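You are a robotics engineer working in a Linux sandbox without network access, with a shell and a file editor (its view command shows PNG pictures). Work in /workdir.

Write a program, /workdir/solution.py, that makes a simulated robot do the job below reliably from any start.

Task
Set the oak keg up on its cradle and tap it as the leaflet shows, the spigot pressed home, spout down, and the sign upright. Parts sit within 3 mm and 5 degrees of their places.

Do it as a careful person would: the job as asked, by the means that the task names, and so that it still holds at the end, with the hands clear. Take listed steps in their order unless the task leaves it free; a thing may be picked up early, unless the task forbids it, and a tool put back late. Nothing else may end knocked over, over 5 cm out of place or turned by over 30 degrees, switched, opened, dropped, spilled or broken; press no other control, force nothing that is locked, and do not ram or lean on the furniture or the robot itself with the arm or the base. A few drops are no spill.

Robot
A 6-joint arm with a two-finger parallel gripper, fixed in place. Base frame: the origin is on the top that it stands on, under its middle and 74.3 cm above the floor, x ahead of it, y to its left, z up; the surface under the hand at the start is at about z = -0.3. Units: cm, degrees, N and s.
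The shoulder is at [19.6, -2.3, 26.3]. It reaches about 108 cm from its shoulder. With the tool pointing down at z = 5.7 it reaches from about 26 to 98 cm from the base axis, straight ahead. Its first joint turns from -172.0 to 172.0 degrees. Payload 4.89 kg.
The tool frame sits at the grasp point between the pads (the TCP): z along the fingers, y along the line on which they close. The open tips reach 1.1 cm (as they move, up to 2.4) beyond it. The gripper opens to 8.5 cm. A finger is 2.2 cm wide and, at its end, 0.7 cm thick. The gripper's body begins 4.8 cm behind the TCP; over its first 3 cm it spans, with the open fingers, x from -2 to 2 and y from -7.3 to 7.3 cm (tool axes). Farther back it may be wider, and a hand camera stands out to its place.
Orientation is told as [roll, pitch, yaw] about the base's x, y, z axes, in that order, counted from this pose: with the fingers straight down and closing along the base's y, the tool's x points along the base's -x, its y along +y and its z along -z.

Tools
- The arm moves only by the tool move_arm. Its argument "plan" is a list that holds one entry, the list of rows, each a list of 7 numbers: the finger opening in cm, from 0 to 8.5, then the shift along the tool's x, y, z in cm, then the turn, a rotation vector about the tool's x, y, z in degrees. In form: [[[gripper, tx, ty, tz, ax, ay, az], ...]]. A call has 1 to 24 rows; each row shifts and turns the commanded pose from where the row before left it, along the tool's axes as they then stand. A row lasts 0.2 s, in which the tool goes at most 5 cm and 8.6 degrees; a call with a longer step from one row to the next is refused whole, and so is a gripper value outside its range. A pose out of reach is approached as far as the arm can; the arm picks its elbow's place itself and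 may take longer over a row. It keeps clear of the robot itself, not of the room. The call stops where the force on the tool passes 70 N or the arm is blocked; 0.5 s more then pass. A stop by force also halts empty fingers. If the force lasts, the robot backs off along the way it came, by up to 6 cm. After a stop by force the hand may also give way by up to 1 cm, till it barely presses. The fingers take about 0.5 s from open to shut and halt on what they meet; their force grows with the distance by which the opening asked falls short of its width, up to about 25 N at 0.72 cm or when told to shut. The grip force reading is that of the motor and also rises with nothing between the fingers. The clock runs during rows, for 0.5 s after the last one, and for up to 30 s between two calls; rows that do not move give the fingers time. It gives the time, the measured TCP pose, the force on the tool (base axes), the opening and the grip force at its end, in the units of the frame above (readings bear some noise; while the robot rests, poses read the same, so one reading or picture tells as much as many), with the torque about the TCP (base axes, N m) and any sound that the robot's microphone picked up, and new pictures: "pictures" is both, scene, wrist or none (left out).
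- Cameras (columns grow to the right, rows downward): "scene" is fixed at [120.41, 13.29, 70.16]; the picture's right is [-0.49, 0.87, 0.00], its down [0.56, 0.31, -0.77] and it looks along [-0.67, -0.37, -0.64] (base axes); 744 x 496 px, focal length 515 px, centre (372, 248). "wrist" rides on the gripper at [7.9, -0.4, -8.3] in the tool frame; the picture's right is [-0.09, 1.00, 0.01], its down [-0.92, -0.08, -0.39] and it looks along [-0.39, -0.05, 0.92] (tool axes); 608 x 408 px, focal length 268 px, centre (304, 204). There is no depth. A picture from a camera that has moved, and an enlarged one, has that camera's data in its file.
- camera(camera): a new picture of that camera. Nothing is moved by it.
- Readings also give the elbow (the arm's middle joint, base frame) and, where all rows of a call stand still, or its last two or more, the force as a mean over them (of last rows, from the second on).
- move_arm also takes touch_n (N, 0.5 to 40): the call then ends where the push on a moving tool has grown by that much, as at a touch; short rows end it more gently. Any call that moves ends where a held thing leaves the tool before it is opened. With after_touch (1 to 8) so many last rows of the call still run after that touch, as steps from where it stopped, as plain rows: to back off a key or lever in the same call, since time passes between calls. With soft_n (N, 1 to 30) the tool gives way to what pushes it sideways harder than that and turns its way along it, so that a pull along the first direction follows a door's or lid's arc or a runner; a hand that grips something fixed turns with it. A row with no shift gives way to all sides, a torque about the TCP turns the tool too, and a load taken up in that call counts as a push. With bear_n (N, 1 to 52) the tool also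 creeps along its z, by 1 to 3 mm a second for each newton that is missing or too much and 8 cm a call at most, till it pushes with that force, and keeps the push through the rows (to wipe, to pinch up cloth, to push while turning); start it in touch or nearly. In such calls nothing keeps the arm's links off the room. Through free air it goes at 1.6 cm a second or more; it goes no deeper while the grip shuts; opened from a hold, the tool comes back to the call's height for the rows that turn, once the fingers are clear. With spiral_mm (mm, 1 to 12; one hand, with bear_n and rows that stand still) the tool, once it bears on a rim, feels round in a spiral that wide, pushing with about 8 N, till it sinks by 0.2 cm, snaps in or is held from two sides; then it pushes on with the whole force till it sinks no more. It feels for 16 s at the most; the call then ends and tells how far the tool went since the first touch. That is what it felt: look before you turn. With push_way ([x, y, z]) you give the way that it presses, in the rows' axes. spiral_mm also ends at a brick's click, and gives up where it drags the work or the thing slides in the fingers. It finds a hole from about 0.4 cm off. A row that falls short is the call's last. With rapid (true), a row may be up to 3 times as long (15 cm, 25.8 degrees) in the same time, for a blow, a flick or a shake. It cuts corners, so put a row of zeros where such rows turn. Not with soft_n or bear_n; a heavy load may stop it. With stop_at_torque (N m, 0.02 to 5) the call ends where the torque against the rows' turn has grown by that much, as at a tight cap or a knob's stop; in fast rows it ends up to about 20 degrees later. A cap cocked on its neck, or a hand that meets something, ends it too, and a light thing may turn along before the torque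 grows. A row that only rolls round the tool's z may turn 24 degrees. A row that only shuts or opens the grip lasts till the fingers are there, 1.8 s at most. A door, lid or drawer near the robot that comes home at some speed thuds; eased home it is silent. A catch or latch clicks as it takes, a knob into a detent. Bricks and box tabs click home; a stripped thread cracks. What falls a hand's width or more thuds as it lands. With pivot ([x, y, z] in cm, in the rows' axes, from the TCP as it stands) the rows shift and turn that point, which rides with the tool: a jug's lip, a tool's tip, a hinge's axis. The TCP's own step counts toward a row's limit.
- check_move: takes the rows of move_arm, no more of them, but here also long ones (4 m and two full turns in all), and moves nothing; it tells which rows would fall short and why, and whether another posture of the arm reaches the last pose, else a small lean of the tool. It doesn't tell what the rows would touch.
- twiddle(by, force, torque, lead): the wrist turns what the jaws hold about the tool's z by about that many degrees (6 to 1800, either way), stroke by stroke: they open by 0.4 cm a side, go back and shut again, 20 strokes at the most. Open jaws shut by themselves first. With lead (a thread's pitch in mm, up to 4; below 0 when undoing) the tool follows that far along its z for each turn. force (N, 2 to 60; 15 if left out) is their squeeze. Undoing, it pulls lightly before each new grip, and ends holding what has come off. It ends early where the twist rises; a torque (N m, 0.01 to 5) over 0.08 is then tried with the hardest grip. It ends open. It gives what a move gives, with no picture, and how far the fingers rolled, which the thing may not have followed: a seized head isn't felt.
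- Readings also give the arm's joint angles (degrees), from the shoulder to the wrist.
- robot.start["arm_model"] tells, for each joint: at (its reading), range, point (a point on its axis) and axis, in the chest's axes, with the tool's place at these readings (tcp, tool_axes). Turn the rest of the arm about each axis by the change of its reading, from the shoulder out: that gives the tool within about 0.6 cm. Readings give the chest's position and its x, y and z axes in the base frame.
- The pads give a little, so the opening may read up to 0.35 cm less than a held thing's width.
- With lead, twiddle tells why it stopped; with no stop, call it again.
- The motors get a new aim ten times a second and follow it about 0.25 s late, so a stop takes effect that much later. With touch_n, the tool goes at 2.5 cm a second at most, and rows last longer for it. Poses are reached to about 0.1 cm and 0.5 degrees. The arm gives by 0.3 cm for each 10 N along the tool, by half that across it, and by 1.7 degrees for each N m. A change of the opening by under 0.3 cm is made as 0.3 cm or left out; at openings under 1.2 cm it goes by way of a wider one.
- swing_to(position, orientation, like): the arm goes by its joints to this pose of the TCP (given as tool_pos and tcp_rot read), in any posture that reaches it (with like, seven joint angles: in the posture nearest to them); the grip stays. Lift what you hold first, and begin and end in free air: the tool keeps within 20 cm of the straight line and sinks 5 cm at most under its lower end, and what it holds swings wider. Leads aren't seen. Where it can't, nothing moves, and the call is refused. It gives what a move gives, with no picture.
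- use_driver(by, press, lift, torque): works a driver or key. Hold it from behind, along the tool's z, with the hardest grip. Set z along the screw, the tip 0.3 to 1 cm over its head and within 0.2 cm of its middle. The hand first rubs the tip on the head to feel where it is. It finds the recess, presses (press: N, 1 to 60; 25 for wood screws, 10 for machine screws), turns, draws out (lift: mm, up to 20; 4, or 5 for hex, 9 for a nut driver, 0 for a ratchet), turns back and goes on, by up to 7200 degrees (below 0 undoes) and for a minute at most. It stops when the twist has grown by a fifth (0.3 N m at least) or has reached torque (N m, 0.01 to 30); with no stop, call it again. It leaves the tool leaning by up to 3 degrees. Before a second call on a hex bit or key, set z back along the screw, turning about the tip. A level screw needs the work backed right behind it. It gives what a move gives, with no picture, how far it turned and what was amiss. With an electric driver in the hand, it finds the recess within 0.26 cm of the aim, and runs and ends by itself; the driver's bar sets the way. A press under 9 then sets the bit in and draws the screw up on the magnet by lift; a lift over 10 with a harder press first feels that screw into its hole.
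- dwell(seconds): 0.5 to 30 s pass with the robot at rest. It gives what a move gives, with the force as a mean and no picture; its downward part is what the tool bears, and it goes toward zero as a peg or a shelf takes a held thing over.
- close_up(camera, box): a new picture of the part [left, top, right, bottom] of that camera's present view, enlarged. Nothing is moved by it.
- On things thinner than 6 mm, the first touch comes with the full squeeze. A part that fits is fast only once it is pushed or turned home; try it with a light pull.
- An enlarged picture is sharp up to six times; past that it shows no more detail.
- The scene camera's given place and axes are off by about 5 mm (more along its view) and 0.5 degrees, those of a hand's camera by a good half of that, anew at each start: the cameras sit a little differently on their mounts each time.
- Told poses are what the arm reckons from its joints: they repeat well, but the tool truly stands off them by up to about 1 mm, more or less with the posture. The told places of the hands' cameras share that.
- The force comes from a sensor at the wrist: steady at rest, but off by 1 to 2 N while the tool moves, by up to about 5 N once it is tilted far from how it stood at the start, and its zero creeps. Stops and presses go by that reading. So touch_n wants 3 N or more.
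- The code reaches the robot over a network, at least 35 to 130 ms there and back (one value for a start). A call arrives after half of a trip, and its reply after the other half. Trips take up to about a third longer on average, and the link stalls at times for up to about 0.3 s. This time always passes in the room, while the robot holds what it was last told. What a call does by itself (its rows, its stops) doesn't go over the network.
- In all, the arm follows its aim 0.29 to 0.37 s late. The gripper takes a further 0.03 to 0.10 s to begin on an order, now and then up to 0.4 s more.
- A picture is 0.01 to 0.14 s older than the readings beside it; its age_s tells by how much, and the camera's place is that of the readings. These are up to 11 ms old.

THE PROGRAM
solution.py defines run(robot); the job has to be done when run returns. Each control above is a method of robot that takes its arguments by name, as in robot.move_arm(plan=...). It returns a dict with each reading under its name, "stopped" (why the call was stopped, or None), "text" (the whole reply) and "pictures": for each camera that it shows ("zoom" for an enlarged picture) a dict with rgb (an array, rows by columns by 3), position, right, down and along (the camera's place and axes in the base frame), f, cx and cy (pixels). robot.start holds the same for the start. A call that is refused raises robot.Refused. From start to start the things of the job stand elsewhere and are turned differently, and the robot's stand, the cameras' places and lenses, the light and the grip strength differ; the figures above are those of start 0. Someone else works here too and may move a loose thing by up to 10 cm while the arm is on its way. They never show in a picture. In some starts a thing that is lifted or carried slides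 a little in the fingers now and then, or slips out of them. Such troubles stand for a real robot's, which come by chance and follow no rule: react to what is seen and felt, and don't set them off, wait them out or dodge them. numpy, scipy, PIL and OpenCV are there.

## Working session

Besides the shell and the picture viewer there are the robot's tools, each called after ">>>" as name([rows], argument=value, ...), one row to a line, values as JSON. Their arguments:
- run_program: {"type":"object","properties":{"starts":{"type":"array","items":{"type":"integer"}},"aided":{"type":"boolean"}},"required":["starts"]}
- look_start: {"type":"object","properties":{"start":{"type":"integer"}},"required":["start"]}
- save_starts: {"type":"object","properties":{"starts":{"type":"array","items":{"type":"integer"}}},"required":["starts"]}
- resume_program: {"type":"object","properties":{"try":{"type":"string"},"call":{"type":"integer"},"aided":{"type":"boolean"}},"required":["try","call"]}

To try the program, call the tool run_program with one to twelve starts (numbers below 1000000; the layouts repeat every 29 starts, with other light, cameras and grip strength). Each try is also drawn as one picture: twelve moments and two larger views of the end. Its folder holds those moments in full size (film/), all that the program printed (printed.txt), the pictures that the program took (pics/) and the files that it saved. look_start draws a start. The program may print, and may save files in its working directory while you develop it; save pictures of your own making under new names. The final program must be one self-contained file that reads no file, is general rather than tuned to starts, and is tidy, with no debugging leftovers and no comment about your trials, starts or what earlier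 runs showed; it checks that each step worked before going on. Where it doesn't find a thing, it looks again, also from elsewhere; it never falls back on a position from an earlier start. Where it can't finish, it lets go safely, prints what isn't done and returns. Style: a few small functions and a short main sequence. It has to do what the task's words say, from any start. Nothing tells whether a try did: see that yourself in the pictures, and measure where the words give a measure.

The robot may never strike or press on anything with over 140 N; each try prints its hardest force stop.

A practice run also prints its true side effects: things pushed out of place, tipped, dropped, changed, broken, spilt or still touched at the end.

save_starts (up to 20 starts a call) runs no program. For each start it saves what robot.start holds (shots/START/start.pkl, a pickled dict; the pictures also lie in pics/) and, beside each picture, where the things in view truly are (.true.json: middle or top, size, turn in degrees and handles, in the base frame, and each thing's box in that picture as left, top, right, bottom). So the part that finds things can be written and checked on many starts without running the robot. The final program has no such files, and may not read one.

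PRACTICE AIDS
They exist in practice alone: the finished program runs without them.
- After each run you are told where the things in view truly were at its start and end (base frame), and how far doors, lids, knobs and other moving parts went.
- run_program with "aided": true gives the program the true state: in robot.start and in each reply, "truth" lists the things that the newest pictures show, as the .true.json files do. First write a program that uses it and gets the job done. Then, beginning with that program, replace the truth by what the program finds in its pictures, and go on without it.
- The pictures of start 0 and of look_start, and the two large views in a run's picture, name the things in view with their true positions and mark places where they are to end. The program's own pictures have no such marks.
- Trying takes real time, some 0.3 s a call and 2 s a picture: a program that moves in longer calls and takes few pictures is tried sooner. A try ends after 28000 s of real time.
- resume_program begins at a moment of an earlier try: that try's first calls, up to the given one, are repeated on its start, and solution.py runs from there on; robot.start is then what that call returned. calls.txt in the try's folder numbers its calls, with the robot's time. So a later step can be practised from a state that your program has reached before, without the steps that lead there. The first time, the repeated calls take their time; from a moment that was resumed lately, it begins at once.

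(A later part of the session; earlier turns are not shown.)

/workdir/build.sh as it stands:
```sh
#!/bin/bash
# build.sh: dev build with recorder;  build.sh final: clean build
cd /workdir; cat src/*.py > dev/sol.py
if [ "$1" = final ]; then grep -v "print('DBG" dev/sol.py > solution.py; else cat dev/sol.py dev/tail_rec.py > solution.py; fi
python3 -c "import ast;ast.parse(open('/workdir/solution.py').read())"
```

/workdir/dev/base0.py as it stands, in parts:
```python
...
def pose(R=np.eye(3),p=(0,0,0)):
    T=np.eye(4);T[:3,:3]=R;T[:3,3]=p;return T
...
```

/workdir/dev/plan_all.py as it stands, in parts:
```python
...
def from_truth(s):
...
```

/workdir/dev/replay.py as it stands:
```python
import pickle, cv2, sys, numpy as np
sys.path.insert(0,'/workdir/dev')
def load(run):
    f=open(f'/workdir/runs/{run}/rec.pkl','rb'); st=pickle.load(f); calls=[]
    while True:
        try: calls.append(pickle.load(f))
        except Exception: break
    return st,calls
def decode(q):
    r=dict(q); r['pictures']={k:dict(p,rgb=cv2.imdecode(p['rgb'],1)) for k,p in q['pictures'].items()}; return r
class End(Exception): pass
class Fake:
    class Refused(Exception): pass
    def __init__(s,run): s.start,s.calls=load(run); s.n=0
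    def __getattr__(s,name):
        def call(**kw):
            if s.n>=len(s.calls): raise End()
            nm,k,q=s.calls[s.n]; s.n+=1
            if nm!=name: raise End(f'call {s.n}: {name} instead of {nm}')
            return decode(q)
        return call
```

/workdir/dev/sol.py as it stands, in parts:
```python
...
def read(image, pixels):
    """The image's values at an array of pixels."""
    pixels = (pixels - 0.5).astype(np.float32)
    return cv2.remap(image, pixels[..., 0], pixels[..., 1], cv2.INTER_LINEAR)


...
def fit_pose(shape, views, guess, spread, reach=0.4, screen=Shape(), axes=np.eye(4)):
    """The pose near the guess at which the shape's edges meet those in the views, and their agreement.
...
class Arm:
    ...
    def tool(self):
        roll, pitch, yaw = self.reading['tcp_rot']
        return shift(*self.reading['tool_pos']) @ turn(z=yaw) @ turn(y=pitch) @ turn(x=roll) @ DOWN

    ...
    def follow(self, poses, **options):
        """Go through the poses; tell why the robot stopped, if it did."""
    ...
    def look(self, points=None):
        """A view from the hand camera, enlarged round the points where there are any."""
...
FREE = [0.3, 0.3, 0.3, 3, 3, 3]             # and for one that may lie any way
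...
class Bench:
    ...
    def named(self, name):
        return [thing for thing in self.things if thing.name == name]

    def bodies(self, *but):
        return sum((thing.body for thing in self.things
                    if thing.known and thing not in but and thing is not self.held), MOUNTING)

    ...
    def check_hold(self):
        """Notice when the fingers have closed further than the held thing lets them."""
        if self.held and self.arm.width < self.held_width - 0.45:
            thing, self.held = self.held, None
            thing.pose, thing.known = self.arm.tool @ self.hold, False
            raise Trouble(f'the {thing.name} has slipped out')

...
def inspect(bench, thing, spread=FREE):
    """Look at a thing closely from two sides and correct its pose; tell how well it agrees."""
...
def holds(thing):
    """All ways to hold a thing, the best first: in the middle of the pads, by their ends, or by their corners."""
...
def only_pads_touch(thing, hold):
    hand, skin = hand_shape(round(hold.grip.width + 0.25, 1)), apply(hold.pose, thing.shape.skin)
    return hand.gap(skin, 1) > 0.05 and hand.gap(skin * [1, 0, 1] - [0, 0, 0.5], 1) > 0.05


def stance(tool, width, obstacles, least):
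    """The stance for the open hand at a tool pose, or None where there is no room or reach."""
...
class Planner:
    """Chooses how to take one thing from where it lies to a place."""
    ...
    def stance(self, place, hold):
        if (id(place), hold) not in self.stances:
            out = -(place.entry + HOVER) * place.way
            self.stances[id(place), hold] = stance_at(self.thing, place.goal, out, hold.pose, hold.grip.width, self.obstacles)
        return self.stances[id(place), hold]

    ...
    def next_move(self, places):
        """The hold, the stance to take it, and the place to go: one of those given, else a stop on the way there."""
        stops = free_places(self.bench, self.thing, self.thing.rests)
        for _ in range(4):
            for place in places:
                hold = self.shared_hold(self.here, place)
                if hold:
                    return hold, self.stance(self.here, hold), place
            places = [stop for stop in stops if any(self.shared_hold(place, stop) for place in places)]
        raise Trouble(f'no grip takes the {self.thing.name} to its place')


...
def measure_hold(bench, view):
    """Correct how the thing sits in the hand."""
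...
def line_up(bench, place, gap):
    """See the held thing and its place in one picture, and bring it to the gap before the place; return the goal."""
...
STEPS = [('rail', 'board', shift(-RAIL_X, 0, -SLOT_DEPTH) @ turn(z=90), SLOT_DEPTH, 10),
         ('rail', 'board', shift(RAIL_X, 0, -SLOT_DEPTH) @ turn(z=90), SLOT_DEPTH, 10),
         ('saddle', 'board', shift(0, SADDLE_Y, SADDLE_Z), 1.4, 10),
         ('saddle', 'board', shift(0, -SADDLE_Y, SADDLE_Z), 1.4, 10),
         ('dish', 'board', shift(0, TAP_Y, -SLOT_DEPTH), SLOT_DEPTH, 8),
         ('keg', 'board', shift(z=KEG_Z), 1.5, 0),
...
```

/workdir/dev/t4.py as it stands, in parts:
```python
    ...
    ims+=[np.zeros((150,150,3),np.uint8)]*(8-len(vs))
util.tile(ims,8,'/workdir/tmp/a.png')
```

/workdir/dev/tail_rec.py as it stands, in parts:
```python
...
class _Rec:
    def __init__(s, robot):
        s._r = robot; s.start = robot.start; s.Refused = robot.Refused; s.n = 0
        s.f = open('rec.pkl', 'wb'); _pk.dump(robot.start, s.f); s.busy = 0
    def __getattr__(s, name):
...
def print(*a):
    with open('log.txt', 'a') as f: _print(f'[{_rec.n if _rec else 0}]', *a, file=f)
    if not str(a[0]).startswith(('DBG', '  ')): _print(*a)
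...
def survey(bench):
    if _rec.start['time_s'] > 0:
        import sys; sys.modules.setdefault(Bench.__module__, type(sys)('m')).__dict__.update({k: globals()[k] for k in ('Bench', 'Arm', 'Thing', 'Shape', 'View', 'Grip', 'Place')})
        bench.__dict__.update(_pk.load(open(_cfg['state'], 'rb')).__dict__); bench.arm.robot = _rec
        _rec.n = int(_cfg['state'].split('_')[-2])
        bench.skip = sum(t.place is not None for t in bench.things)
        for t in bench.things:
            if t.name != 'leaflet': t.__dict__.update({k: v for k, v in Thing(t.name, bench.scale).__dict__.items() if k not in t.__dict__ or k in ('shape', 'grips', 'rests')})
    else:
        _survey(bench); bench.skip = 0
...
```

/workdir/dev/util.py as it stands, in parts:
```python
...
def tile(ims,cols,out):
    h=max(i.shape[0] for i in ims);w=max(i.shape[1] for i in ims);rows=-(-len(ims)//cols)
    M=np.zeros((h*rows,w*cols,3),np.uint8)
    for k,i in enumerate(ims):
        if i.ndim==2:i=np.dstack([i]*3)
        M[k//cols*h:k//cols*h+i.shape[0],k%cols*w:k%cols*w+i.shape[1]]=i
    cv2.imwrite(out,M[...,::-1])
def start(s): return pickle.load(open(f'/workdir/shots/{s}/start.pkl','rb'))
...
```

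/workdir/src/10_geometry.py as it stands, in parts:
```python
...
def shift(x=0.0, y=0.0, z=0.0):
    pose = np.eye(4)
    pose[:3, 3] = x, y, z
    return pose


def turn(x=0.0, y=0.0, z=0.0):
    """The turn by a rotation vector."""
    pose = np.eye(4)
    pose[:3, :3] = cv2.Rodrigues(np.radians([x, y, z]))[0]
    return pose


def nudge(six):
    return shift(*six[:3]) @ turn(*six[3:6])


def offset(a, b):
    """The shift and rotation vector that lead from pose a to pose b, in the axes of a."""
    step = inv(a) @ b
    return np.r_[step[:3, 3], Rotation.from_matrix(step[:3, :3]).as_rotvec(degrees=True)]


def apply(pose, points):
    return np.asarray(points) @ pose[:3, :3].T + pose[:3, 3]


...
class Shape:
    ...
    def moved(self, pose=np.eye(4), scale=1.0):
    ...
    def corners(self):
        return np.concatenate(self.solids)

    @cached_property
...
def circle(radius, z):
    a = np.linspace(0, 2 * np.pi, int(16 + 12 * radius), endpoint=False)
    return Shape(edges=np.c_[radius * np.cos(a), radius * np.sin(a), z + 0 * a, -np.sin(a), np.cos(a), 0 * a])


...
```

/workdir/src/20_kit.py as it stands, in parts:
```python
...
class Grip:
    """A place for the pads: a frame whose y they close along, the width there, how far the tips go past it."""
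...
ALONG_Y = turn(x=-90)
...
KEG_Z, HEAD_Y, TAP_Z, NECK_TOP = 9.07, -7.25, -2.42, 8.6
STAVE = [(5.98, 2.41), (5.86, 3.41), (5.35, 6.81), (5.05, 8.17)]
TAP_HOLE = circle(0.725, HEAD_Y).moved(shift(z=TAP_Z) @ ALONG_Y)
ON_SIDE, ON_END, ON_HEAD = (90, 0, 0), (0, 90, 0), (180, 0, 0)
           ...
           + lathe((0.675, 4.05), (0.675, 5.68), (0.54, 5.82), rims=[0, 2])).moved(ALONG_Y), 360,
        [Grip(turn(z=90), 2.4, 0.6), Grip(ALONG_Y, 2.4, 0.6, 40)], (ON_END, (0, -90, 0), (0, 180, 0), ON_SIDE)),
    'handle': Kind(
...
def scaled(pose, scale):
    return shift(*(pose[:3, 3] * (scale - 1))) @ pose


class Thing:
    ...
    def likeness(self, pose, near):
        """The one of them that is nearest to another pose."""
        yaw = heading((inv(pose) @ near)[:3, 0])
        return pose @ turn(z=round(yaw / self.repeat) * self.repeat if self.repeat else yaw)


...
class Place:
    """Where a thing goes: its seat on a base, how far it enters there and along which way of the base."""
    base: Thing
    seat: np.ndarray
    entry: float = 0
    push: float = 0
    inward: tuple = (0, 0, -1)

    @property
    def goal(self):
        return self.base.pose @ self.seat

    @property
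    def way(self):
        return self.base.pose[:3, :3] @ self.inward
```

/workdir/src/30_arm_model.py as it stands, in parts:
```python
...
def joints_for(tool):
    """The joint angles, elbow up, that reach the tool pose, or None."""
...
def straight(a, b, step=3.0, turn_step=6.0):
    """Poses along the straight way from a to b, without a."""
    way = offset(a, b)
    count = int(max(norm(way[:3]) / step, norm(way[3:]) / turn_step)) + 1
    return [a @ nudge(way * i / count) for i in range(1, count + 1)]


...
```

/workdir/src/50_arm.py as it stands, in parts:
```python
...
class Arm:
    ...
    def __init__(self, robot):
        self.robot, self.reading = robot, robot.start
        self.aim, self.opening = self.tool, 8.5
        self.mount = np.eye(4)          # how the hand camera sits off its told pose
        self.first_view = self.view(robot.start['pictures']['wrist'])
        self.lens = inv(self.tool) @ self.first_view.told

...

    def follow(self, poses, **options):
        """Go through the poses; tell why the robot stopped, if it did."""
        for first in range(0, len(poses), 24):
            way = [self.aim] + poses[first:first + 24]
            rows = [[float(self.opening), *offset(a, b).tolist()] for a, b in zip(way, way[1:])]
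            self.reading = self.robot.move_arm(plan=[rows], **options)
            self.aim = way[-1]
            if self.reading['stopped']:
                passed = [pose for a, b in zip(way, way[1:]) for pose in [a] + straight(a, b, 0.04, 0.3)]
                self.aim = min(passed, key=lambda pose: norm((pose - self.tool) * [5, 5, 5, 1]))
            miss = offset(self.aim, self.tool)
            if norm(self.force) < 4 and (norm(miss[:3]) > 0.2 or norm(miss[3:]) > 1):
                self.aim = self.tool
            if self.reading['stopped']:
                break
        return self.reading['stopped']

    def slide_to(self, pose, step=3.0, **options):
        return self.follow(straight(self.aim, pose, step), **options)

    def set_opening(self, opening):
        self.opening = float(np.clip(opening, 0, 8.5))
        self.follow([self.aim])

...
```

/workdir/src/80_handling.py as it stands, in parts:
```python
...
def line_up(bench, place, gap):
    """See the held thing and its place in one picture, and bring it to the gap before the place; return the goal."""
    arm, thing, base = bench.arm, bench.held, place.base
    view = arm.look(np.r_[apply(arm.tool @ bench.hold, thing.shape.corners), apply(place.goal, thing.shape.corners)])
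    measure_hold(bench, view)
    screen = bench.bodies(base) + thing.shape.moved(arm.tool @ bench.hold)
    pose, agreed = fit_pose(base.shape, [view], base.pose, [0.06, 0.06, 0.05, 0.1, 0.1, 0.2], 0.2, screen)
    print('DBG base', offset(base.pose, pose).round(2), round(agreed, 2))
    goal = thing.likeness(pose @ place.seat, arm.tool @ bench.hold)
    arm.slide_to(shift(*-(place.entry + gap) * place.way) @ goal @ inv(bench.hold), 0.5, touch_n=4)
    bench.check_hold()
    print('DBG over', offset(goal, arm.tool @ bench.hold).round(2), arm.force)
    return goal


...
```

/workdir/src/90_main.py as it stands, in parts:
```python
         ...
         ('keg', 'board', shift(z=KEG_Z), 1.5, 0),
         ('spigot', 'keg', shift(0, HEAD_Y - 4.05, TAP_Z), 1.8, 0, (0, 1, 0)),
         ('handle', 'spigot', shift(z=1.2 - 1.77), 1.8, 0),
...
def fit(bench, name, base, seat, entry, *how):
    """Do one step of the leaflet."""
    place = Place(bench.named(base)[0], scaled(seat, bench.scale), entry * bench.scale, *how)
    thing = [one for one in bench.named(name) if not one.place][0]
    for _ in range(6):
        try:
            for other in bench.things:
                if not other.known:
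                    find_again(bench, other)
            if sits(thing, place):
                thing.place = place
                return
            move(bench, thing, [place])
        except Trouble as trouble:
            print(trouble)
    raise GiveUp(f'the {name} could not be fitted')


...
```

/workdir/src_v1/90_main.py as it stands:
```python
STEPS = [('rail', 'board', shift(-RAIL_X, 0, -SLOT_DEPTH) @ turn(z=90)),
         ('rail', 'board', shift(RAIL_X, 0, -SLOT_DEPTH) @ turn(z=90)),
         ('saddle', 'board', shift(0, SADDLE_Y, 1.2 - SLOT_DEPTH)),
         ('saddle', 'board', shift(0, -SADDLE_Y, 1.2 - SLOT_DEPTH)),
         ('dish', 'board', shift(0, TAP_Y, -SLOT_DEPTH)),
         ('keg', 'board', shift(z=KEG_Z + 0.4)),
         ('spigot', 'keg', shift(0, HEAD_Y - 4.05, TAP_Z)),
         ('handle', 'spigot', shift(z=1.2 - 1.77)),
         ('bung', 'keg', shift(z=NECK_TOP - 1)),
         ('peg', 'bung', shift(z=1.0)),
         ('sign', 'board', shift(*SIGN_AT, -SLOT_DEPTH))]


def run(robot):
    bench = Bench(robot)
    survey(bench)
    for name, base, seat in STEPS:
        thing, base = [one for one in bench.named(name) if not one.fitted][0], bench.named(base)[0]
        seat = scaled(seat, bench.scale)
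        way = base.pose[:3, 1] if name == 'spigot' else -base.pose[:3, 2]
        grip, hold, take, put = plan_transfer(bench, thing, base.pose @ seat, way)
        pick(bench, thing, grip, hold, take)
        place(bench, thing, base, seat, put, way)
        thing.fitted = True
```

```bash
cd /workdir && python3 - <<'E'
s=open('src/20_kit.py').read()
s=s.replace("""        [Grip(turn(z=90), 2.4, 0.6), Grip(ALONG_Y, 2.4, 0.6, 40)], (ON_END""","""        [Grip(turn(z=90), 2.4, 0.6)] + [Grip(shift(y=2.5) @ turn(y=roll) @ turn(z=90), 2.1, 0.7, 40 + 0.5 * abs(roll))
                                        for roll in range(-75, 91, 15)], (ON_END""")
open('src/20_kit.py','w').write(s)
E
./build.sh; cd dev; cat > t5.py <<'E'
from plan_all import *
np.set_printoptions(precision=1,suppress=True)
print([(j['range']) for j in util.start(0)['arm_model']['joints']] if 'joints' in util.start(0)['arm_model'] else util.start(0)['arm_model'])
for s,nm in ((6,'spigot'),(8,'spigot'),(10,'saddle'),(15,'saddle'),(17,'handle'),(18,'handle')):
    b=from_truth(s)
    for name,base,seat,entry,*how in STEPS:
        place=Place(b.named(base)[0],scaled(seat,b.scale),entry*b.scale,*how)
        L=[o for o in b.named(name) if not o.place]
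        if not L: break
        th=L[0]
        if name==nm and len(L)==1:
            if s==6: b.things.remove(b.named('sign')[0])
            P=Planner(b,th); H=[h for h in holds(th) if only_pads_touch(th,h)]
            A=[h for h in H if P.stance(P.here,h)]; B=[h for h in H if P.stance(place,h)]
            print(s,nm,th.middle,len(H),len(A),len(B),[round(h.cost) for h in A[:3]],[round(h.cost) for h in B[:3]])
            t=time.time()
            try:
                h,take,pl=P.next_move([place]); print('  ',pl is place,h.cost,take.cost,P.stance(pl,h).cost,joints_for(take.tool),joints_for(P.stance(pl,h).tool),P.stance(pl,h).tool[:3,2],round(time.time()-t))
            except Trouble as e: print('  ',e,round(time.time()-t))
        th.pose=place.goal; th.place=place
E
OMP_NUM_THREADS=1 python3 t5.py | cut -c1-600
```

```text
{'at': [-99.74, -7.54, 0.0, 120.26, 112.82, 89.99, -99.72], 'range': [[-170.0, 170.0], [-95.0, 112.0], [0.0, 0.0], [2.0, 164.0], [-66.0, 273.0], [-170.0, 170.0], [-175.0, 175.0]], 'point': [[6.0, 0.0, 0.0], [19.6, -2.33, 0.0], [19.6, -2.33, 0.0], [7.63, 5.38, 42.14], [1.52, -30.26, 26.99], [14.03, -32.41, 26.99], [12.34, -42.28, 17.01]], 'axis': [[0.0, 0.0, 1.0], [0.9856, -0.1692, 0.0], [0.0, 0.0, 0.0], [0.9856, -0.1692, 0.0], [-0.9856, 0.1692, 0.0], [0.1692, 0.9856, -0.0017], [-0.0002, -0.0017, -1.0]], 'slides': [False, False, False, False, False, False, False], 'tcp': [12.34, -42.31, 2.81], 
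6 spigot [ 48.2 -31.7   2.6] 2020 149 0 [0, 0, 4] []
   no grip takes the spigot to its place 0
8 spigot [ 50.1 -23.1   3. ] 2284 190 0 [0, 0, 4] []
   no grip takes the spigot to its place 0
10 saddle [106.  -25.1   2.3] 950 0 186 [] [0, 4, 4]
   no grip takes the saddle to its place 32
15 saddle [  1.3 -31.3   2.5] 933 20 212 [86, 86, 101] [0, 4, 4]
   True 105.79999999999998 4.627384274211721 17.36053400585297 [-113.1   44.    99.1   83.5   99.6   -5.6] [-89.2  47.4 149.2 204.9  30.3  99.6] [ 0.9 -0.1 -0.5] 0
17 handle [ 27.4 -97.5   1.7] 243 50 26 [33, 33, 38] [5, 9, 9]
   False 32.99999999999997 0.0 0.0 [-94.4  83.9  22.4 123.5  53.3 117.3] [-111.1   53.2   79.9  120.    51.9   69.3] [ 0.6 -0.1 -0.8] 0
18 handle [ -2.4 -30.3   1.9] 235 0 83 [] [5, 9, 9]
   no grip takes the handle to its place 5
```

>>> run_program(starts=[7], aided=true)

```text
start 7: the program ran to its end; ended at 409 s after 283 calls; force stops 0; side effects: none; picture: runs/011_start7/film.png
truly, at the start (base frame, cm): cradle rail middle [29.4, -33.0, 1.2], turned -10.0 degrees; cradle saddle middle [52.7, -13.6, 1.8], turned -161.0 degrees; cradle rail middle [32.2, -13.6, 1.2], turned -169.0 degrees; cradle saddle middle [20.1, -59.2, 1.8], turned 159.0 degrees; small oak keg middle [74.1, -36.0, 6.8], turned 175.0 degrees; spigot handle middle [26.1, -53.6, 1.2], turned 57.0 degrees; wooden bung middle [60.1, -47.6, 0.5], turned 97.0 degrees; vent peg middle [6.5, -35.7, 0.9], turned 52.0 degrees; copper drip dish middle [75.5, -17.3, 0.4], turned -75.0 degrees; chalk sign middle [10.0, -40.3, 2.2], turned 175.0 degrees; wooden spigot middle [31.1, -46.4, 2.2], turned 175.0 degrees
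truly, at the end (base frame, cm): cradle rail middle [45.0, -34.3, 1.9], turned -95.0 degrees; cradle saddle middle [49.5, -30.5, 3.7], turned 175.0 degrees; cradle rail middle [53.3, -35.1, 1.9], turned 85.0 degrees; cradle saddle middle [48.8, -38.9, 3.7], turned -5.0 degrees; small oak keg middle [49.2, -34.6, 10.5], turned 175.0 degrees; spigot handle middle [26.1, -53.6, 1.2], turned 57.0 degrees; wooden bung middle [60.1, -47.6, 0.5], turned 97.0 degrees; vent peg middle [6.5, -35.7, 0.9], turned 52.0 degrees; copper drip dish middle [50.1, -24.1, 1.2], turned -1.0 degrees; chalk sign middle [10.0, -40.3, 2.2], turned 175.0 degrees; wooden spigot middle [31.1, -46.4, 2.2], turned 175.0 degrees; keg leaflet middle [52.9, -63.4, 12.2], turned 167.0 degrees
real 288 s, robot 233 s, cpu 57
```

```bash
cd /workdir && cat runs/011*/log.txt | grep -v "DBG base\|calib" | cut -c1-130 | sed 's/DBG //' | tail -n +13
```

```text
[148] found handle [0.26 0.21 0.2  0.18] 0.94 [ 26.18 -53.66   1.21] 0.7
[148] ==== rail
[152] before rail [-0.    0.03  0.01  0.19  0.1   0.02] 0.87 lean 10 cost 4 13
[154] grip 1.28 1.31 [-0.17 -0.79  0.67] None
[158] hold [ 0.02  0.05 -0.06  0.09  0.87 -0.19] 0.83
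[159] over [-0.12  0.03  1.31 -0.03 -0.1   0.25] [-0.5 -0.2  0. ]
[160] hold [-0.    0.   -0.   -0.01 -0.08  0.13] 0.84
[161] over [-0.07  0.04  1.03 -0.06 -0.17  0.4 ] [-0.6 -0.3  0. ]
[162] down [-0.09  0.02  0.15 -0.16 -0.07  0.21] [-0.7 -0.4  0.3] [0.06, -0.02, -0.03] True
[170] inspected rail [-0.1  -0.02  0.02  0.06 -0.16 -0.03] 0.89
[170] ==== rail
[173]   neighbour spigot 0.86
[174] before rail [-0.02  0.04 -0.   -0.14  0.04  0.1 ] 0.78 lean 0 cost 0 0
[176] grip 1.31 1.31 [-0.21 -0.57  0.88] None
[180] hold [ 0.05  0.02  0.03 -0.44 -0.76  0.09] 0.8
[181] over [-0.12  0.    1.45 -0.08 -0.06 -0.03] [-0.2 -0.6 -0.1]
[182] hold [ 0.01  0.01  0.    0.02 -0.17  0.08] 0.83
[183] over [-0.1  -0.03  1.18 -0.06 -0.24  0.01] [-0.1 -0.4 -0.3]
[184] down [-0.11  0.03  0.71 -0.06 -0.14  0.01] [-0.3 -0.9  0.8] [0.11, -0.04, 0.0] True
[185]   STOP stopped in row 2: it sank and bears again, or is held from two sides; the commanded pose is now the measured one
[185] spiral [ 0.12  0.03 -0.   -0.36 -0.64  0.21] [-1.26  0.24  7.42]
[193] inspected rail [ 0.04  0.03  0.02 -0.02 -0.22  0.17] 0.88
[193] ==== saddle
[196]   neighbour spigot 0.78
[196]   neighbour handle 0.75
[197] before saddle [-0.02  0.06  0.01  0.15  0.23 -0.05] 0.92 lean 0 cost 0 0
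[199] grip 1.28 1.31 [-0.03 -0.47  0.46] None
[204] hold [ 0.05 -0.03 -0.09 -1.14 -0.08  0.21] 0.85
[205] over [ 0.03  0.02  1.86 -0.14  0.14  0.04] [ 0.1 -0.5 -0.5]
[206] hold [-0.04  0.11  0.05  1.08  0.08 -0.15] 0.86
[207] over [ 0.    0.02  1.63 -0.12  0.1  -0.01] [ 0.  -0.8 -0.3]
[208] down [-0.07  0.05  1.21 -0.12  0.2  -0.01] [ 0.3 -0.2  0.3] [0.04, 0.02, 0.0] True
[209]   STOP stopped in row 2: it sank and bears again, or is held from two sides; the commanded pose is now the measured one
[209] spiral [-0.01  0.1  -0.   -0.12 -0.2   0.59] [-0.67  0.71  5.36]
[217] inspected saddle [0.07 0.06 0.04 0.19 0.14 0.28] 0.85
[217] ==== saddle
[221] before saddle [ 0.06  0.02  0.   -0.15  0.07 -0.09] 0.95 lean 0 cost 0 0
[223] grip 1.28 1.31 [ 0.07 -0.34  0.21] None
[227] hold [ 0.    0.05  0.11 -0.43 -0.32  0.04] 0.86
[228] over [ 0.03  0.    1.85 -0.19 -0.08  0.12] [-0.1 -0.3 -0.1]
[229] hold [-0.02  0.01  0.03 -0.02 -0.13  0.1 ] 0.88
[230] over [ 0.06  0.02  1.56 -0.18 -0.31  0.22] [ 0.2 -0.4 -0.2]
[231] down [ 0.01  0.01  0.13 -0.18 -0.31  0.22] [ 0.2 -0.4  0.7] [0.05, 0.02, -0.02] True
[239] inspected saddle [-0.04 -0.    0.02  0.33  0.3   0.47] 0.9
[239] ==== dish
[243] before dish [ 0.06  0.02 -0.04  0.09 -0.04  0.02] 0.92 lean 0 cost 0 0
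[245] grip 4.32 4.48 [-0.12 -0.43  1.77] None
[249] hold [ 0.04  0.03  0.01  0.02 -0.36 -0.  ] 0.91
[250] over [-0.04 -0.07  1.28 -0.14  0.23  0.  ] [ 0.  -0.3  0. ]
[251] hold [-0.01 -0.01  0.01 -0.16  0.12 -0.  ] 0.9
[252] over [-0.   -0.05  1.05  0.29  0.05 -0.  ] [ 0.  -0.3 -0.4]
[253] down [-0.08 -0.04  0.05  0.29  0.05 -0.  ] [0.9 0.1 0.7] [0.01, 0.1, 0.0] True
[261] inspected dish [-0.1  -0.07  0.01 -0.29 -0.2  -0.  ] 0.94
[261] ==== keg
[264]   neighbour bung 0.77
[265] before keg [ 0.05 -0.01 -0.04 -0.06  0.02  0.04] 0.9 lean 2 cost 0 0
[267] grip 3.68 3.73 [0.22 0.15 1.62] None
[271] hold [ 0.03  0.01  0.04 -0.26 -0.18  0.01] 0.9
[272] over [ 0.02 -0.01  1.91 -0.35 -0.22  0.16] [ 0.2 -0.5 -4.8]
[273] hold [ 0.    0.02 -0.    0.05 -0.1  -0.02] 0.88
[274] over [-0.04 -0.03  1.66 -0.31  0.18  0.18] [ 0.4 -0.5 -4.5]
[275] down [ 0.   -0.02  0.01 -0.31  0.18  0.18] [ 0.   0.  -3.7] [0.0, 0.04, -0.02] True
[283] inspected keg [-0.02 -0.09 -0.01 -0.16 -0.07 -0.01] 0.83
[283] real 288 s, robot 233 s, cpu 57
```

```bash
cd /workdir && ls runs/011_start7/state* && cat > dev/p1.py <<'E'
def insert(bench, place):
    arm, way, thing, base = bench.arm, place.way, bench.held, place.base
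    keg = bench.named('keg')[0]
    line_up(bench, place, 0.6)
    goal = line_up(bench, place, 0.3)
    arm.follow([arm.aim] * 4); f0 = arm.force; kp = keg.pose
    for i in range(int((place.entry + 0.75) / 0.15)):
        p = shift(*0.15 * way) @ arm.aim
        arm.follow([p] * 4)
        s = ''
        if i % 3 == 2:
            v = arm.look(); kp, a = fit_pose(keg.shape, [v], kp, FREE, 0.4, bench.bodies(keg) + thing.shape.moved(arm.tool @ bench.hold))
            s = f'keg {offset(keg.pose, kp).round(2)} {a:.2f}'
        print('DBG step', offset(goal, arm.tool @ bench.hold).round(2)[:3], ((arm.force - f0) @ base.pose[:3, :3]).round(1), s)
    measure_hold(bench, arm.look(apply(arm.tool @ bench.hold, thing.shape.corners)))
_put = put
def put(bench, place):
    _put(bench, place)
    keg = bench.named('keg')[0]
    a = inspect(bench, keg); print('DBG keg now', offset(keg.place.goal, keg.pose).round(2), a)
E
echo '{"state":"/workdir/runs/011_start7/state_283_spigot.pkl","patch":"/workdir/dev/p1.py","stop":"sign"}' > dev/cfg.json; sed -i 's/for _ in range(6):/for _ in range(2):/' src/90_main.py; ./build.sh
```

```text
runs/011_start7/state_148_rail.pkl
runs/011_start7/state_170_rail.pkl
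runs/011_start7/state_193_saddle.pkl
runs/011_start7/state_217_saddle.pkl
runs/011_start7/state_239_dish.pkl
runs/011_start7/state_261_keg.pkl
runs/011_start7/state_283_spigot.pkl
```

>>> resume_program(try="011_start7", call=283, aided=true)

```text
start 7: the program ran to its end; ended at 409 s after 0 calls; force stops 0; side effects: none; picture: runs/012_start7/film.png
truly, at the start (base frame, cm): cradle rail middle [29.4, -33.0, 1.2], turned -10.0 degrees; cradle saddle middle [52.7, -13.6, 1.8], turned -161.0 degrees; cradle rail middle [32.2, -13.6, 1.2], turned -169.0 degrees; cradle saddle middle [20.1, -59.2, 1.8], turned 159.0 degrees; small oak keg middle [74.1, -36.0, 6.8], turned 175.0 degrees; spigot handle middle [26.1, -53.6, 1.2], turned 57.0 degrees; wooden bung middle [60.1, -47.6, 0.5], turned 97.0 degrees; vent peg middle [6.5, -35.7, 0.9], turned 52.0 degrees; copper drip dish middle [75.5, -17.3, 0.4], turned -75.0 degrees; chalk sign middle [10.0, -40.3, 2.2], turned 175.0 degrees; wooden spigot middle [31.1, -46.4, 2.2], turned 175.0 degrees
truly, at the end (base frame, cm): cradle rail middle [45.0, -34.3, 1.9], turned -95.0 degrees; cradle saddle middle [49.5, -30.5, 3.7], turned 175.0 degrees; cradle rail middle [53.3, -35.1, 1.9], turned 85.0 degrees; cradle saddle middle [48.8, -38.9, 3.7], turned -5.0 degrees; small oak keg middle [49.2, -34.6, 10.5], turned 175.0 degrees; spigot handle middle [26.1, -53.6, 1.2], turned 57.0 degrees; wooden bung middle [60.1, -47.6, 0.5], turned 97.0 degrees; vent peg middle [6.5, -35.7, 0.9], turned 52.0 degrees; copper drip dish middle [50.1, -24.1, 1.2], turned -1.0 degrees; chalk sign middle [10.0, -40.3, 2.2], turned 175.0 degrees; wooden spigot middle [31.1, -46.4, 2.2], turned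 175.0 degrees; keg leaflet middle [52.9, -63.4, 12.2], turned 167.0 degrees
Traceback (most recent call last):
  File "solution.py", line 1377, in run
    try: _run(_rec)
         ~~~~^^^^^^
  File "solution.py", line 1345, in run
    bench = Bench(robot)
  File "solution.py", line 819, in __init__
    self.arm = Arm(robot)
               ~~~^^^^^^^
  File "solution.py", line 735, in __init__
    self.first_view = self.view(robot.start['pictures']['wrist'])
                                ~~~~~~~~~~~~~~~~~~~~~~~^^^^^^^^^
KeyError: 'wrist'

real 0 s, robot 0 s, cpu 1
```

```bash
cd /workdir && cat runs/012*/log.txt | cut -c1-130 | sed 's/DBG //'
```

```text
[0] Traceback (most recent call last):
  File "solution.py", line 1377, in run
    try: _run(_rec)
         ~~~~^^^^^^
  File "solution.py", line 1345, in run
    bench = Bench(robot)
  File "solution.py", line 819, in __init__
    self.arm = Arm(robot)
               ~~~^^^^^^^
  File "solution.py", line 735, in __init__
    self.first_view = self.view(robot.start['pictures']['wrist'])
                                ~~~~~~~~~~~~~~~~~~~~~~~^^^^^^^^^
KeyError: 'wrist'

[0] real 0 s, robot 0 s, cpu 1
```

```bash
cd /workdir && python3 - <<'E'
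s=open('dev/tail_rec.py').read()
s=s.replace("        s.f = open('rec.pkl'","        if s.start['time_s'] > 0: s.start = dict(_pk.load(open('/workdir/shots/0/start.pkl', 'rb')), time_s=s.start['time_s'])\n        s.f = open('rec.pkl'")
open('dev/tail_rec.py','w').write(s)
E
./build.sh; cat > L <<'E'
#!/bin/bash
# L [run-glob]: show a log (default newest)
d=$(ls -dt /workdir/runs/${1:-}* | head -1); sed 's/DBG //; s/  */ /g; s/\[ /[/g; s/ \]/]/g' $d/log.txt | cut -c1-${W:-140}
E
chmod +x L
```

```text
(no output)
```

>>> resume_program(try="011_start7", call=283, aided=true)

```text
start 7: the program ran to its end; ended at 628 s after 172 calls; force stops 0; side effects: none; picture: runs/013_start7/film.png
truly, at the start (base frame, cm): cradle rail middle [29.4, -33.0, 1.2], turned -10.0 degrees; cradle saddle middle [52.7, -13.6, 1.8], turned -161.0 degrees; cradle rail middle [32.2, -13.6, 1.2], turned -169.0 degrees; cradle saddle middle [20.1, -59.2, 1.8], turned 159.0 degrees; small oak keg middle [74.1, -36.0, 6.8], turned 175.0 degrees; spigot handle middle [26.1, -53.6, 1.2], turned 57.0 degrees; wooden bung middle [60.1, -47.6, 0.5], turned 97.0 degrees; vent peg middle [6.5, -35.7, 0.9], turned 52.0 degrees; copper drip dish middle [75.5, -17.3, 0.4], turned -75.0 degrees; chalk sign middle [10.0, -40.3, 2.2], turned 175.0 degrees; wooden spigot middle [31.1, -46.4, 2.2], turned 175.0 degrees
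truly, at the end (base frame, cm): cradle rail middle [45.0, -34.4, 1.9], turned -95.0 degrees; cradle saddle middle [49.6, -30.6, 3.7], turned 175.0 degrees; cradle rail middle [53.3, -35.1, 1.9], turned 85.0 degrees; cradle saddle middle [48.7, -39.0, 3.7], turned -5.0 degrees; small oak keg middle [49.1, -35.1, 10.5], turned 174.0 degrees; spigot handle middle [50.2, -24.7, 8.3], turned -5.0 degrees; wooden bung middle [49.2, -35.0, 17.7], turned -149.0 degrees; vent peg middle [6.5, -35.7, 0.9], turned 52.0 degrees; copper drip dish middle [50.1, -24.1, 1.2], turned -1.0 degrees; chalk sign middle [10.0, -40.3, 2.2], turned 175.0 degrees; wooden spigot middle [50.0, -26.8, 6.1], turned 174.0 degrees; keg leaflet middle [52.9, -63.4, 12.2], turned 167.0 degrees
the bung is not where it was
Traceback (most recent call last):
  File "solution.py", line 1378, in run
    try: _run(_rec)
         ~~~~^^^^^^
  File "solution.py", line 1348, in run
    fit(bench, *step)
    ~~~^^^^^^^^^^^^^^
  File "solution.py", line 1407, in fit
    _fit(bench, name, *a)
    ~~~~^^^^^^^^^^^^^^^^^
  File "solution.py", line 1341, in fit
    raise GiveUp(f'the {name} could not be fitted')
<run_path>.GiveUp: the bung could not be fitted

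real 192 s, robot 181 s, cpu 12
```

```bash
cd /workdir && ./L
```

```text
[283] ==== spigot
[286] neighbour handle 0.6
[287] before spigot [-0.02 0.05 -0.01 -0.13 0.12 0.03] 0.94 lean 3 cost 0 5
[289] grip 2.24 2.24 [0.48 -0.21 0.48] None
[293] hold [-0.03 0. 0.02 0.16 0.24 0.01] 0.88
[293] base [-0.02 0.04 0.03 -0.01 0. -0.02] 0.43
[294] over [-0.01 -2.3 -0.08 -0.03 -0.03 -0.08] [0.4 -0.1 -0.3]
[295] hold [-0.01 0. 0.01 -0.07 0.12 -0.06] 0.87
[295] base [-0.01 0.03 0.02 -0. 0. -0.01] 0.14
[296] over [-0. -1.96 -0.06 -0.11 0.09 -0.16] [0.2 0. 0.1]
[298] step [-0.03 -1.87 -0.04] [0.1 -0.1 -0.] 
[299] step [-0.05 -1.68 -0.07] [-0. -0.1 -0.3] 
[301] step [0.01 -1.56 -0.06] [-0.2 -0.1 -0.4] keg [-0.03 0.03 0.04 -0.38 0.05 -0.23] 0.15
[302] step [-0.02 -1.44 -0.06] [-0.4 -0.1 -0.] 
[303] step [-0.04 -1.26 -0.06] [0.1 -2.4 0.4] 
[305] step [-0.06 -1.11 -0.03] [0.4 -2.2 0.3] keg [-0.06 0.1 0.11 -0.7 0.11 -0.43] 0.08
[306] step [0. -0.9 -0.02] [-0.7 -0.1 0.1] 
[307] step [-0.02 -0.8 -0.05] [-0. -0.2 -0.1] 
[309] step [-0.03 -0.67 -0.02] [-0. -0.2 -0.4] keg [-0.06 0.11 0.12 -0.78 0.13 -0.48] 0.09
[310] step [-0.08 -0.49 -0.] [-0. -0.6 0.2] 
[311] step [-0.03 -0.35 -0.] [-0.6 -0.4 -0.3] 
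[313] step [-0.01 -0.22 -0.02] [-0.5 -0.1 -0.5] keg [-0.06 0.11 0.12 -0.78 0.13 -0.48] 0.00
[314] step [-0.04 -0.03 -0.02] [-0.1 0.1 -0.6] 
[315] step [-0.07 0.07 -0.03] [0.3 -0.3 -0.4] 
[317] step [-0.01 0.22 -0.05] [-0.3 -2.1 -0.7] keg [-0.06 0.11 0.12 -0.78 0.13 -0.48] 0.00
[318] SOUND heard: snap
[318] step [-0.06 0.42 -0.01] [0.1 -1.6 -0.1] 
[319] hold [-0. 0.03 -0.07 -0.9 -0.01 -0.05] 0.84
[327] inspected spigot [-0.05 0.39 -0.08 -0.06 0.28 0.25] 0.93
[333] keg now [-0.03 0.24 -0.01 0.57 0.01 -0.1] 0.8725151846180212
[333] ==== handle
[337] before handle [-0.02 0. -0.02 0.26 0.04 0.57] 0.83 lean 1 cost 5 2
[339] grip 3.17 3.17 [0.42 0.04 0.37] None
[343] hold [-0.07 0.08 -0.03 0.39 0.51 -0.12] 0.86
[343] base [-0.01 0.02 0.01 0.01 0.02 -0.18] 0.9
[344] over [-0.14 0.03 2.17 -0.09 -0.01 -0.29] [0.3 0. 0.1]
[345] hold [0.03 -0.06 0.03 -0.01 0.1 -0.] 0.84
[345] base [0. 0.01 0.02 0.01 0.08 -0.06] 0.91
[346] over [-0.11 0.07 1.83 -0.1 0.04 -0.41] [0.7 -0.4 0.3]
[348] step [-0.12 0.06 1.76] [0.1 -0.2 -0.] 
[349] step [-0.13 0.07 1.58] [0.5 0. 0.2] 
[351] step [-0.13 0.07 1.54] [0.8 -0. 2.1] keg [0.01 0.01 -0.07 0.04 -0.02 -0.05] 0.46
[352] step [-0.13 0.07 1.39] [0.9 -0.3 2.4] 
[353] step [-0.12 0.08 1.15] [0.2 0.1 0.2] 
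[355] step [-0.11 0.05 1.06] [0. -0. -0.2] keg [0.06 0. -0.15 -0.45 -0.12 -0.85] 0.43
[356] step [-0.1 0.05 0.82] [0.3 0.1 -0.2] 
[357] step [-0.12 0.06 0.69] [0.3 0.1 -0.] 
[359] step [-0.11 0.05 0.49] [0.3 -0. -0.2] keg [0.06 0.01 -0.12 -1.1 -0.11 -0.84] 0.45
[360] step [-0.12 0.06 0.42] [0.3 -0. -0.4] 
[361] step [-0.1 0.05 0.31] [0.1 0.1 -0.3] 
[363] step [-0.1 0.04 0.1] [0. -0. -0.3] keg [0.1 -0.02 -0.21 0.44 -0.19 -0.21] 0.11
[364] step [-0.1 0.06 0.02] [0.1 -0.2 1.1] 
[365] step [-0.12 0.06 -0.06] [0.3 -0.8 3.5] 
[367] step [-0.14 0.03 -0.26] [0.1 -1.2 3.7] keg [0.07 -0.02 -0.21 0.48 -0.13 -0.7] 0.14
[368] step [-0.15 0.04 -0.3] [0.5 -0.8 4.6] 
[369] hold [0.01 0.04 -0.02 -0. 0.28 0.16] 0.81
[377] inspected handle [-0.12 0.13 0.07 1.36 0.2 -0.21] 0.91
[383] keg now [-0. 0.34 0.01 0.85 -0.04 -0.86] 0.8250748551076006
[383] ==== bung
[387] before bung [-0.03 0.05 -0. -0. -0. 0.] 0.03 lean 0 cost 0 0
[387] the bung is not where it was
[409] found bung [0.44 0.06 0.03 0.02] 0.94 [54.9 -47.17 0.51] 0.1
[414] before bung [0.02 0.03 -0.02 -0.04 0.01 -0.01] 0.9 lean 0 cost 0 7
[416] grip 2.72 2.8 [0.39 -0.11 0.33] None
[421] hold [0.03 0.02 -0.01 0.01 -0.2 0.] 0.85
[421] base [0.05 0.05 -0.02 0.03 -0.03 0.07] 0.83
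[422] over [-0.11 0.09 1.49 0.04 0. -0.01] [0.9 0.3 0.3]
[423] hold [-0.01 0.04 -0. 0.07 0.09 -0.] 0.86
[423] base [0.05 0.06 -0.02 -0.03 0.04 0.11] 0.86
[424] over [-0.17 0.09 1.17 0.13 0.01 -0.] [0.7 -0.1 0.4]
[426] step [-0.14 0.1 1.08] [0.4 0.2 0.2] 
[427] step [-0.13 0.1 0.9] [0.5 0.1 0.] 
[429] step [-0.15 0.1 0.76] [0.3 0.1 -0.2] keg [0.07 0.05 -0.04 -0.09 0.48 0.14] 0.85
[430] step [-0.12 0.09 0.73] [1.6 -0.5 3.8] 
[431] step [-0.13 0.1 0.72] [1.5 -1. 6.9] 
[433] step [-0.12 0.11 0.71] [2.1 -1.3 9.3] keg [0.07 0.07 -0.06 -0.06 0.2 0.13] 0.86
[434] step [-0.09 0.1 0.65] [3. -1.8 11.3] 
[435] step [-0.09 0.08 0.38] [2.2 -1.7 8.6] 
[437] step [-0.09 0.09 0.37] [2.9 -2.4 12.1] keg [0.04 0.09 -0.03 -0.1 0.18 0.13] 0.88
[438] step [-0.06 0.1 0.24] [3.3 -2.7 13.] 
[439] step [-0.08 0.1 0.13] [3.8 -3.2 14.5] 
[440] hold [0.06 0. 0.02 -0.08 -0.53 -0.] 0.86
[449] inspected bung [-0.03 0.05 0.2 -0.71 -1. -0.01] 0.89
[455] keg now [-0.01 0.39 0.01 0.99 -0.15 -0.91] 0.8635420693039851
[455] Traceback (most recent call last):
 File "solution.py", line 1378, in run
 try: _run(_rec)
 ~~~~^^^^^^
 File "solution.py", line 1348, in run
 fit(bench, *step)
 ~~~^^^^^^^^^^^^^^
 File "solution.py", line 1407, in fit
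 _fit(bench, name, *a)
 ~~~~^^^^^^^^^^^^^^^^^
 File "solution.py", line 1341, in fit
 raise GiveUp(f'the {name} could not be fitted')
<run_path>.GiveUp: the bung could not be fitted

[455] real 192 s, robot 181 s, cpu 12
```

```bash
cd /workdir/dev && cat > pics.py <<'E'
# pics.py run base n1 n2 ... : tile the pictures of these calls
import sys,glob; from replay import *; import util
run=sorted(glob.glob(f'/workdir/runs/{sys.argv[1]}*'))[-1].split('/')[-1]; st,calls=load(run); base=int(sys.argv[2]); ims=[]
for n in sys.argv[3:]:
    n=int(n)
    while not calls[n-base-1][2]['pictures']: n-=1
    im=list(decode(calls[n-base-1][2])['pictures'].values())[0]['rgb'].copy(); cv2.putText(im,str(n),(5,20),0,.7,(255,255,0),2); ims.append(cv2.resize(im,(486,326),interpolation=cv2.INTER_AREA))
util.tile(ims,3,'/workdir/tmp/a.png')
E
python3 pics.py 013 283 293 295 317 327 345 449; python3 -c "
from replay import *
st,c=load('013_start7'); print(c[318-284][2]['text'])"
```

```text
time_s: 450.6
tool_pos: [50.13, -24.63, 8.72]
tcp_rot: [-0.1, 0.1, -95.3]
wrist_force: [0.6, 0.8, -0.1]
mean force: [0.32, 1.58, 0.09]
torque: [-0.15, 0.1, -0.01]
width: 2.24
finger_force: 42.1
joint angles: [-44.6, 23.2, 0.0, 122.6, 145.6, 90.0, 50.7]
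elbow: [18.4, -11.31, 65.39]
joints allow a turn about the tool's z of: [120.0, -220.0]
chest position: [-0.01, 0.0, 26.29]
chest axes: [[1.0, 0.0, 0.0], [0.0, 1.0, 0.0], [0.0, 0.0, 1.0]]
heard: snap
```

View /workdir/tmp/a.png

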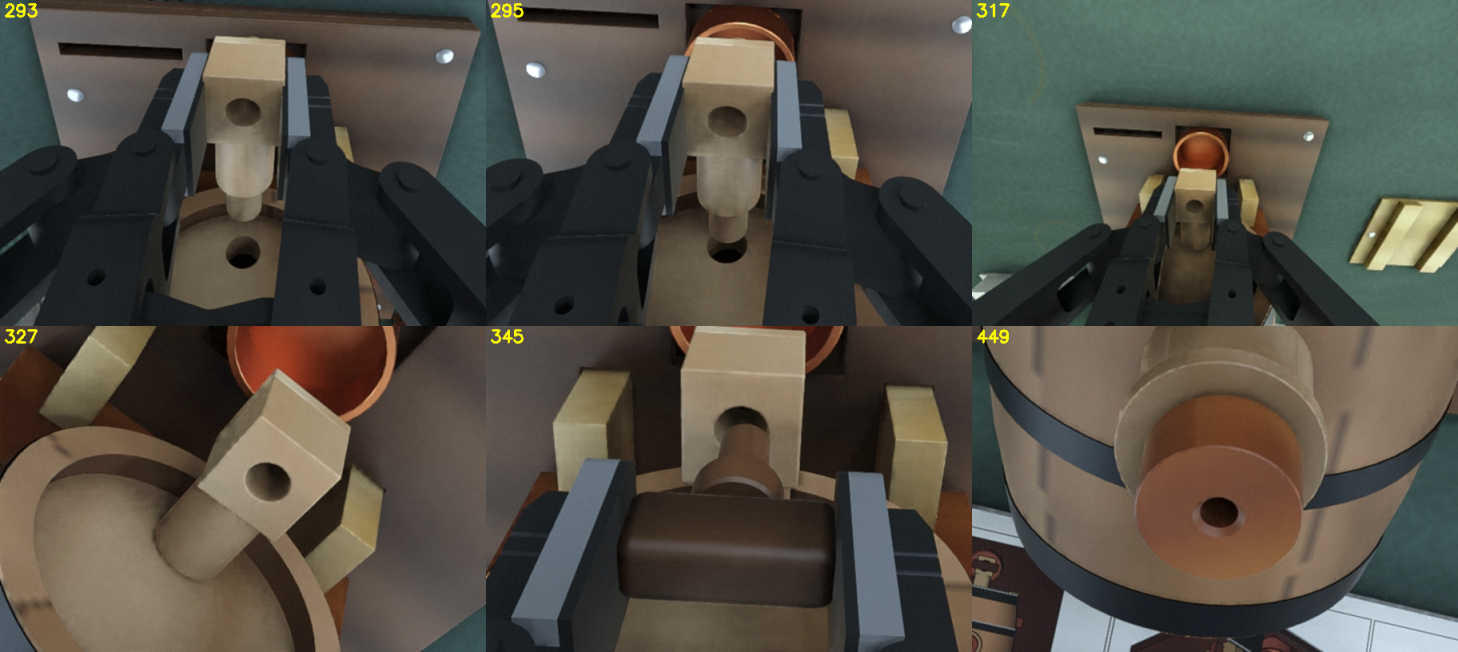

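```bash
cd /workdir && python3 - <<'E'
s=open('src/50_arm.py').read()
a=s.index("    def follow"); b=s.index("    def slide_to")
s=s[:a]+'''    def follow(self, poses, **options):
        """Go through the poses; tell why the robot stopped, if it did."""
        for first in range(0, len(poses), 24):
            way = [self.aim] + poses[first:first + 24]
            self.reading = self.robot.move_arm(plan=self.plan(way), **options)
            self.heard += str(self.reading.get('heard', ''))
            self.aim = way[-1]
            if self.reading['stopped']:
                passed = [pose for a, b in zip(way, way[1:]) for pose in [a] + straight(a, b, 0.04, 0.3)]
                self.aim = min(passed, key=lambda pose: norm((pose - self.tool) * [5, 5, 5, 1]))
            miss = offset(self.aim, self.tool)
            if 'bear_n' in options or norm(self.force) < 7 and (norm(miss[:3]) > 0.35 or norm(miss[3:]) > 1.5):
                self.aim = self.tool
            elif norm(self.force) < 7 and norm((way[0] - way[-1])[:3, 3]) > 3:
                self.aim = self.aim @ nudge(0.3 * miss)
            if self.reading['stopped']:
                break
        return self.reading['stopped']

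    def plan(self, way):
        return [[[float(self.opening), *offset(a, b).tolist()] for a, b in zip(way, way[1:])]]

'''+s[b:]
s=s.replace('''    def set_opening''','''    def settle_at(self, pose):
        """Come as near to a pose close by as the arm's smallest steps allow."""
        for _ in range(3):
            miss = (offset(self.tool, pose).reshape(2, 3) @ self.tool[:3, :3].T)
            miss *= np.abs(miss) > [[0.065], [0.3]]
            if miss.any():
                self.follow([self.aim @ nudge(0.7 * (miss @ self.tool[:3, :3]).ravel())])

    def feel(self, *steps):
        """Make small steps, rest, and tell the force."""
        poses = [shift(*way) @ self.aim for way in np.cumsum([np.zeros(3), *steps], axis=0)]
        self.follow(poses[1:] + poses[-1:] * 6)
        return self.force

    def set_opening''')
s=s.replace('''        rows = [[float(self.opening), *offset(a, b).tolist()] for a, b in zip(way, way[1:])]
        return 'would fall short' not in self.robot.check_move(plan=[rows])''','''        return 'would fall short' not in self.robot.check_move(plan=self.plan(way))''')
s=s.replace("self.aim, self.opening = self.tool, 8.5","self.aim, self.opening, self.heard = self.tool, 8.5, ''")
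open('src/50_arm.py','w').write(s)

s=open('src/20_kit.py').read()
s=s.replace("TAP_HOLE = circle(0.725, HEAD_Y).moved(shift(z=TAP_Z) @ ALONG_Y)","TAP_HOLE = circle(0.725, HEAD_Y).moved(shift(z=TAP_Z) @ ALONG_Y)")
s=s.replace('''    inward: tuple = (0, 0, -1)
''','''    inward: tuple = (0, 0, -1)
    mark: Shape = None      # what to aim by, where the base's own edges are hidden
''')
open('src/20_kit.py','w').write(s)
s=open('src/10_geometry.py').read()
s=s.replace("        return np.concatenate(self.solids)\n","        return np.concatenate(self.solids or [self.edges[:, :3]])\n")
open('src/10_geometry.py','w').write(s)

s=open('src/80_handling.py').read()
a=s.index("    pose, agreed = fit_pose(base.shape"); b=s.index("def put(")
s=s[:a]+'''    mark = place.mark.moved(scale=bench.scale) if place.mark else base.shape
    pose, agreed = fit_pose(mark, [view], base.pose, [0.06, 0.06, 0.05, 0.1, 0.1, 0.2], 0.2, screen)
    print('DBG base', offset(base.pose, pose).round(2), round(agreed, 2))
    goal = thing.likeness(pose @ place.seat, arm.tool @ bench.hold)
    tool = shift(*-(place.entry + gap) * place.way) @ goal @ inv(bench.hold)
    if not arm.slide_to(tool, 0.5, touch_n=4) and gap < 0.5:
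        arm.settle_at(tool)
    bench.check_hold()
    print('DBG over', offset(goal, arm.tool @ bench.hold).round(2), arm.force)
    return goal


def feel_in(bench, place, goal):
    arm, way = bench.arm, place.way
    zero, dodge, arm.heard = arm.feel(), [], ''
    for i in range(25):
        missing = (goal - arm.tool @ bench.hold)[:3, 3] @ way
        if missing < -0.4 or 'snap' in arm.heard: break
        force = arm.feel(*dodge, 0.2 * way) - zero
        against = -force @ way
        aside = force + against * way
        dodge = [-0.2 * way, 0.07 * aside / norm(aside)] if against > 1.3 and missing > 0.35 and norm(aside) > 0.15 * against else []
        print('DBG step', offset(goal, arm.tool @ bench.hold).round(2)[:3], (force @ goal[:3, :3]).round(1), len(dodge))
    if place.mark:
        home = place.base.place.goal @ place.seat
        print('DBG pull', (arm.feel(((home - arm.tool @ bench.hold)[:3, 3] @ way) * way) - zero) @ way)


def insert(bench, place):
    arm, way = bench.arm, place.way
    line_up(bench, place, 0.7)
    goal = line_up(bench, place, 0.3)
    if place.base is not bench.board:
        return feel_in(bench, place, goal)
    stopped = arm.slide_to(shift(*(place.entry + 0.8) * way) @ arm.aim, 0.15, touch_n=4)
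    print('DBG down', offset(goal, arm.tool @ bench.hold).round(2), arm.force, arm.reading['torque'], bool(stopped))
    if (goal - arm.tool @ bench.hold)[:3, 3] @ way > 0.3 and place.push:
        arm.follow([arm.aim] * 2, bear_n=place.push, spiral_mm=3, push_way=(way @ arm.aim[:3, :3]).tolist())
        print('DBG spiral', offset(goal, arm.tool @ bench.hold).round(2), arm.force)
    bench.check_hold()


'''+s[b:]
open('src/80_handling.py','w').write(s)
s=open('src/90_main.py').read()
s=s.replace("HEAD_Y - 4.05, TAP_Z), 1.8, 0, (0, 1, 0))","HEAD_Y - 3.95, TAP_Z), 1.9, 0, (0, 1, 0), TAP_HOLE)").replace("range(2):","range(4):")
open('src/90_main.py','w').write(s)
E
cat > dev/p1.py <<'E'
_put = put
def put(bench, place):
    th = bench.held
    _put(bench, place)
    keg = bench.named('keg')[0]
    a = inspect(bench, keg); print('DBG keg now', offset(keg.place.goal, keg.pose).round(2), 'rel', (offset(keg.pose, th.pose)/np.r_[[bench.scale]*3,1,1,1]).round(2))
E
echo '{"state":"/workdir/runs/011_start7/state_283_spigot.pkl","patch":"/workdir/dev/p1.py"}' > dev/cfg.json; sed -i "s/bench.arm.robot = _rec$/bench.arm.robot = _rec; bench.arm.heard = ''/" dev/tail_rec.py; ./build.sh
```

```text
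(no output)
```

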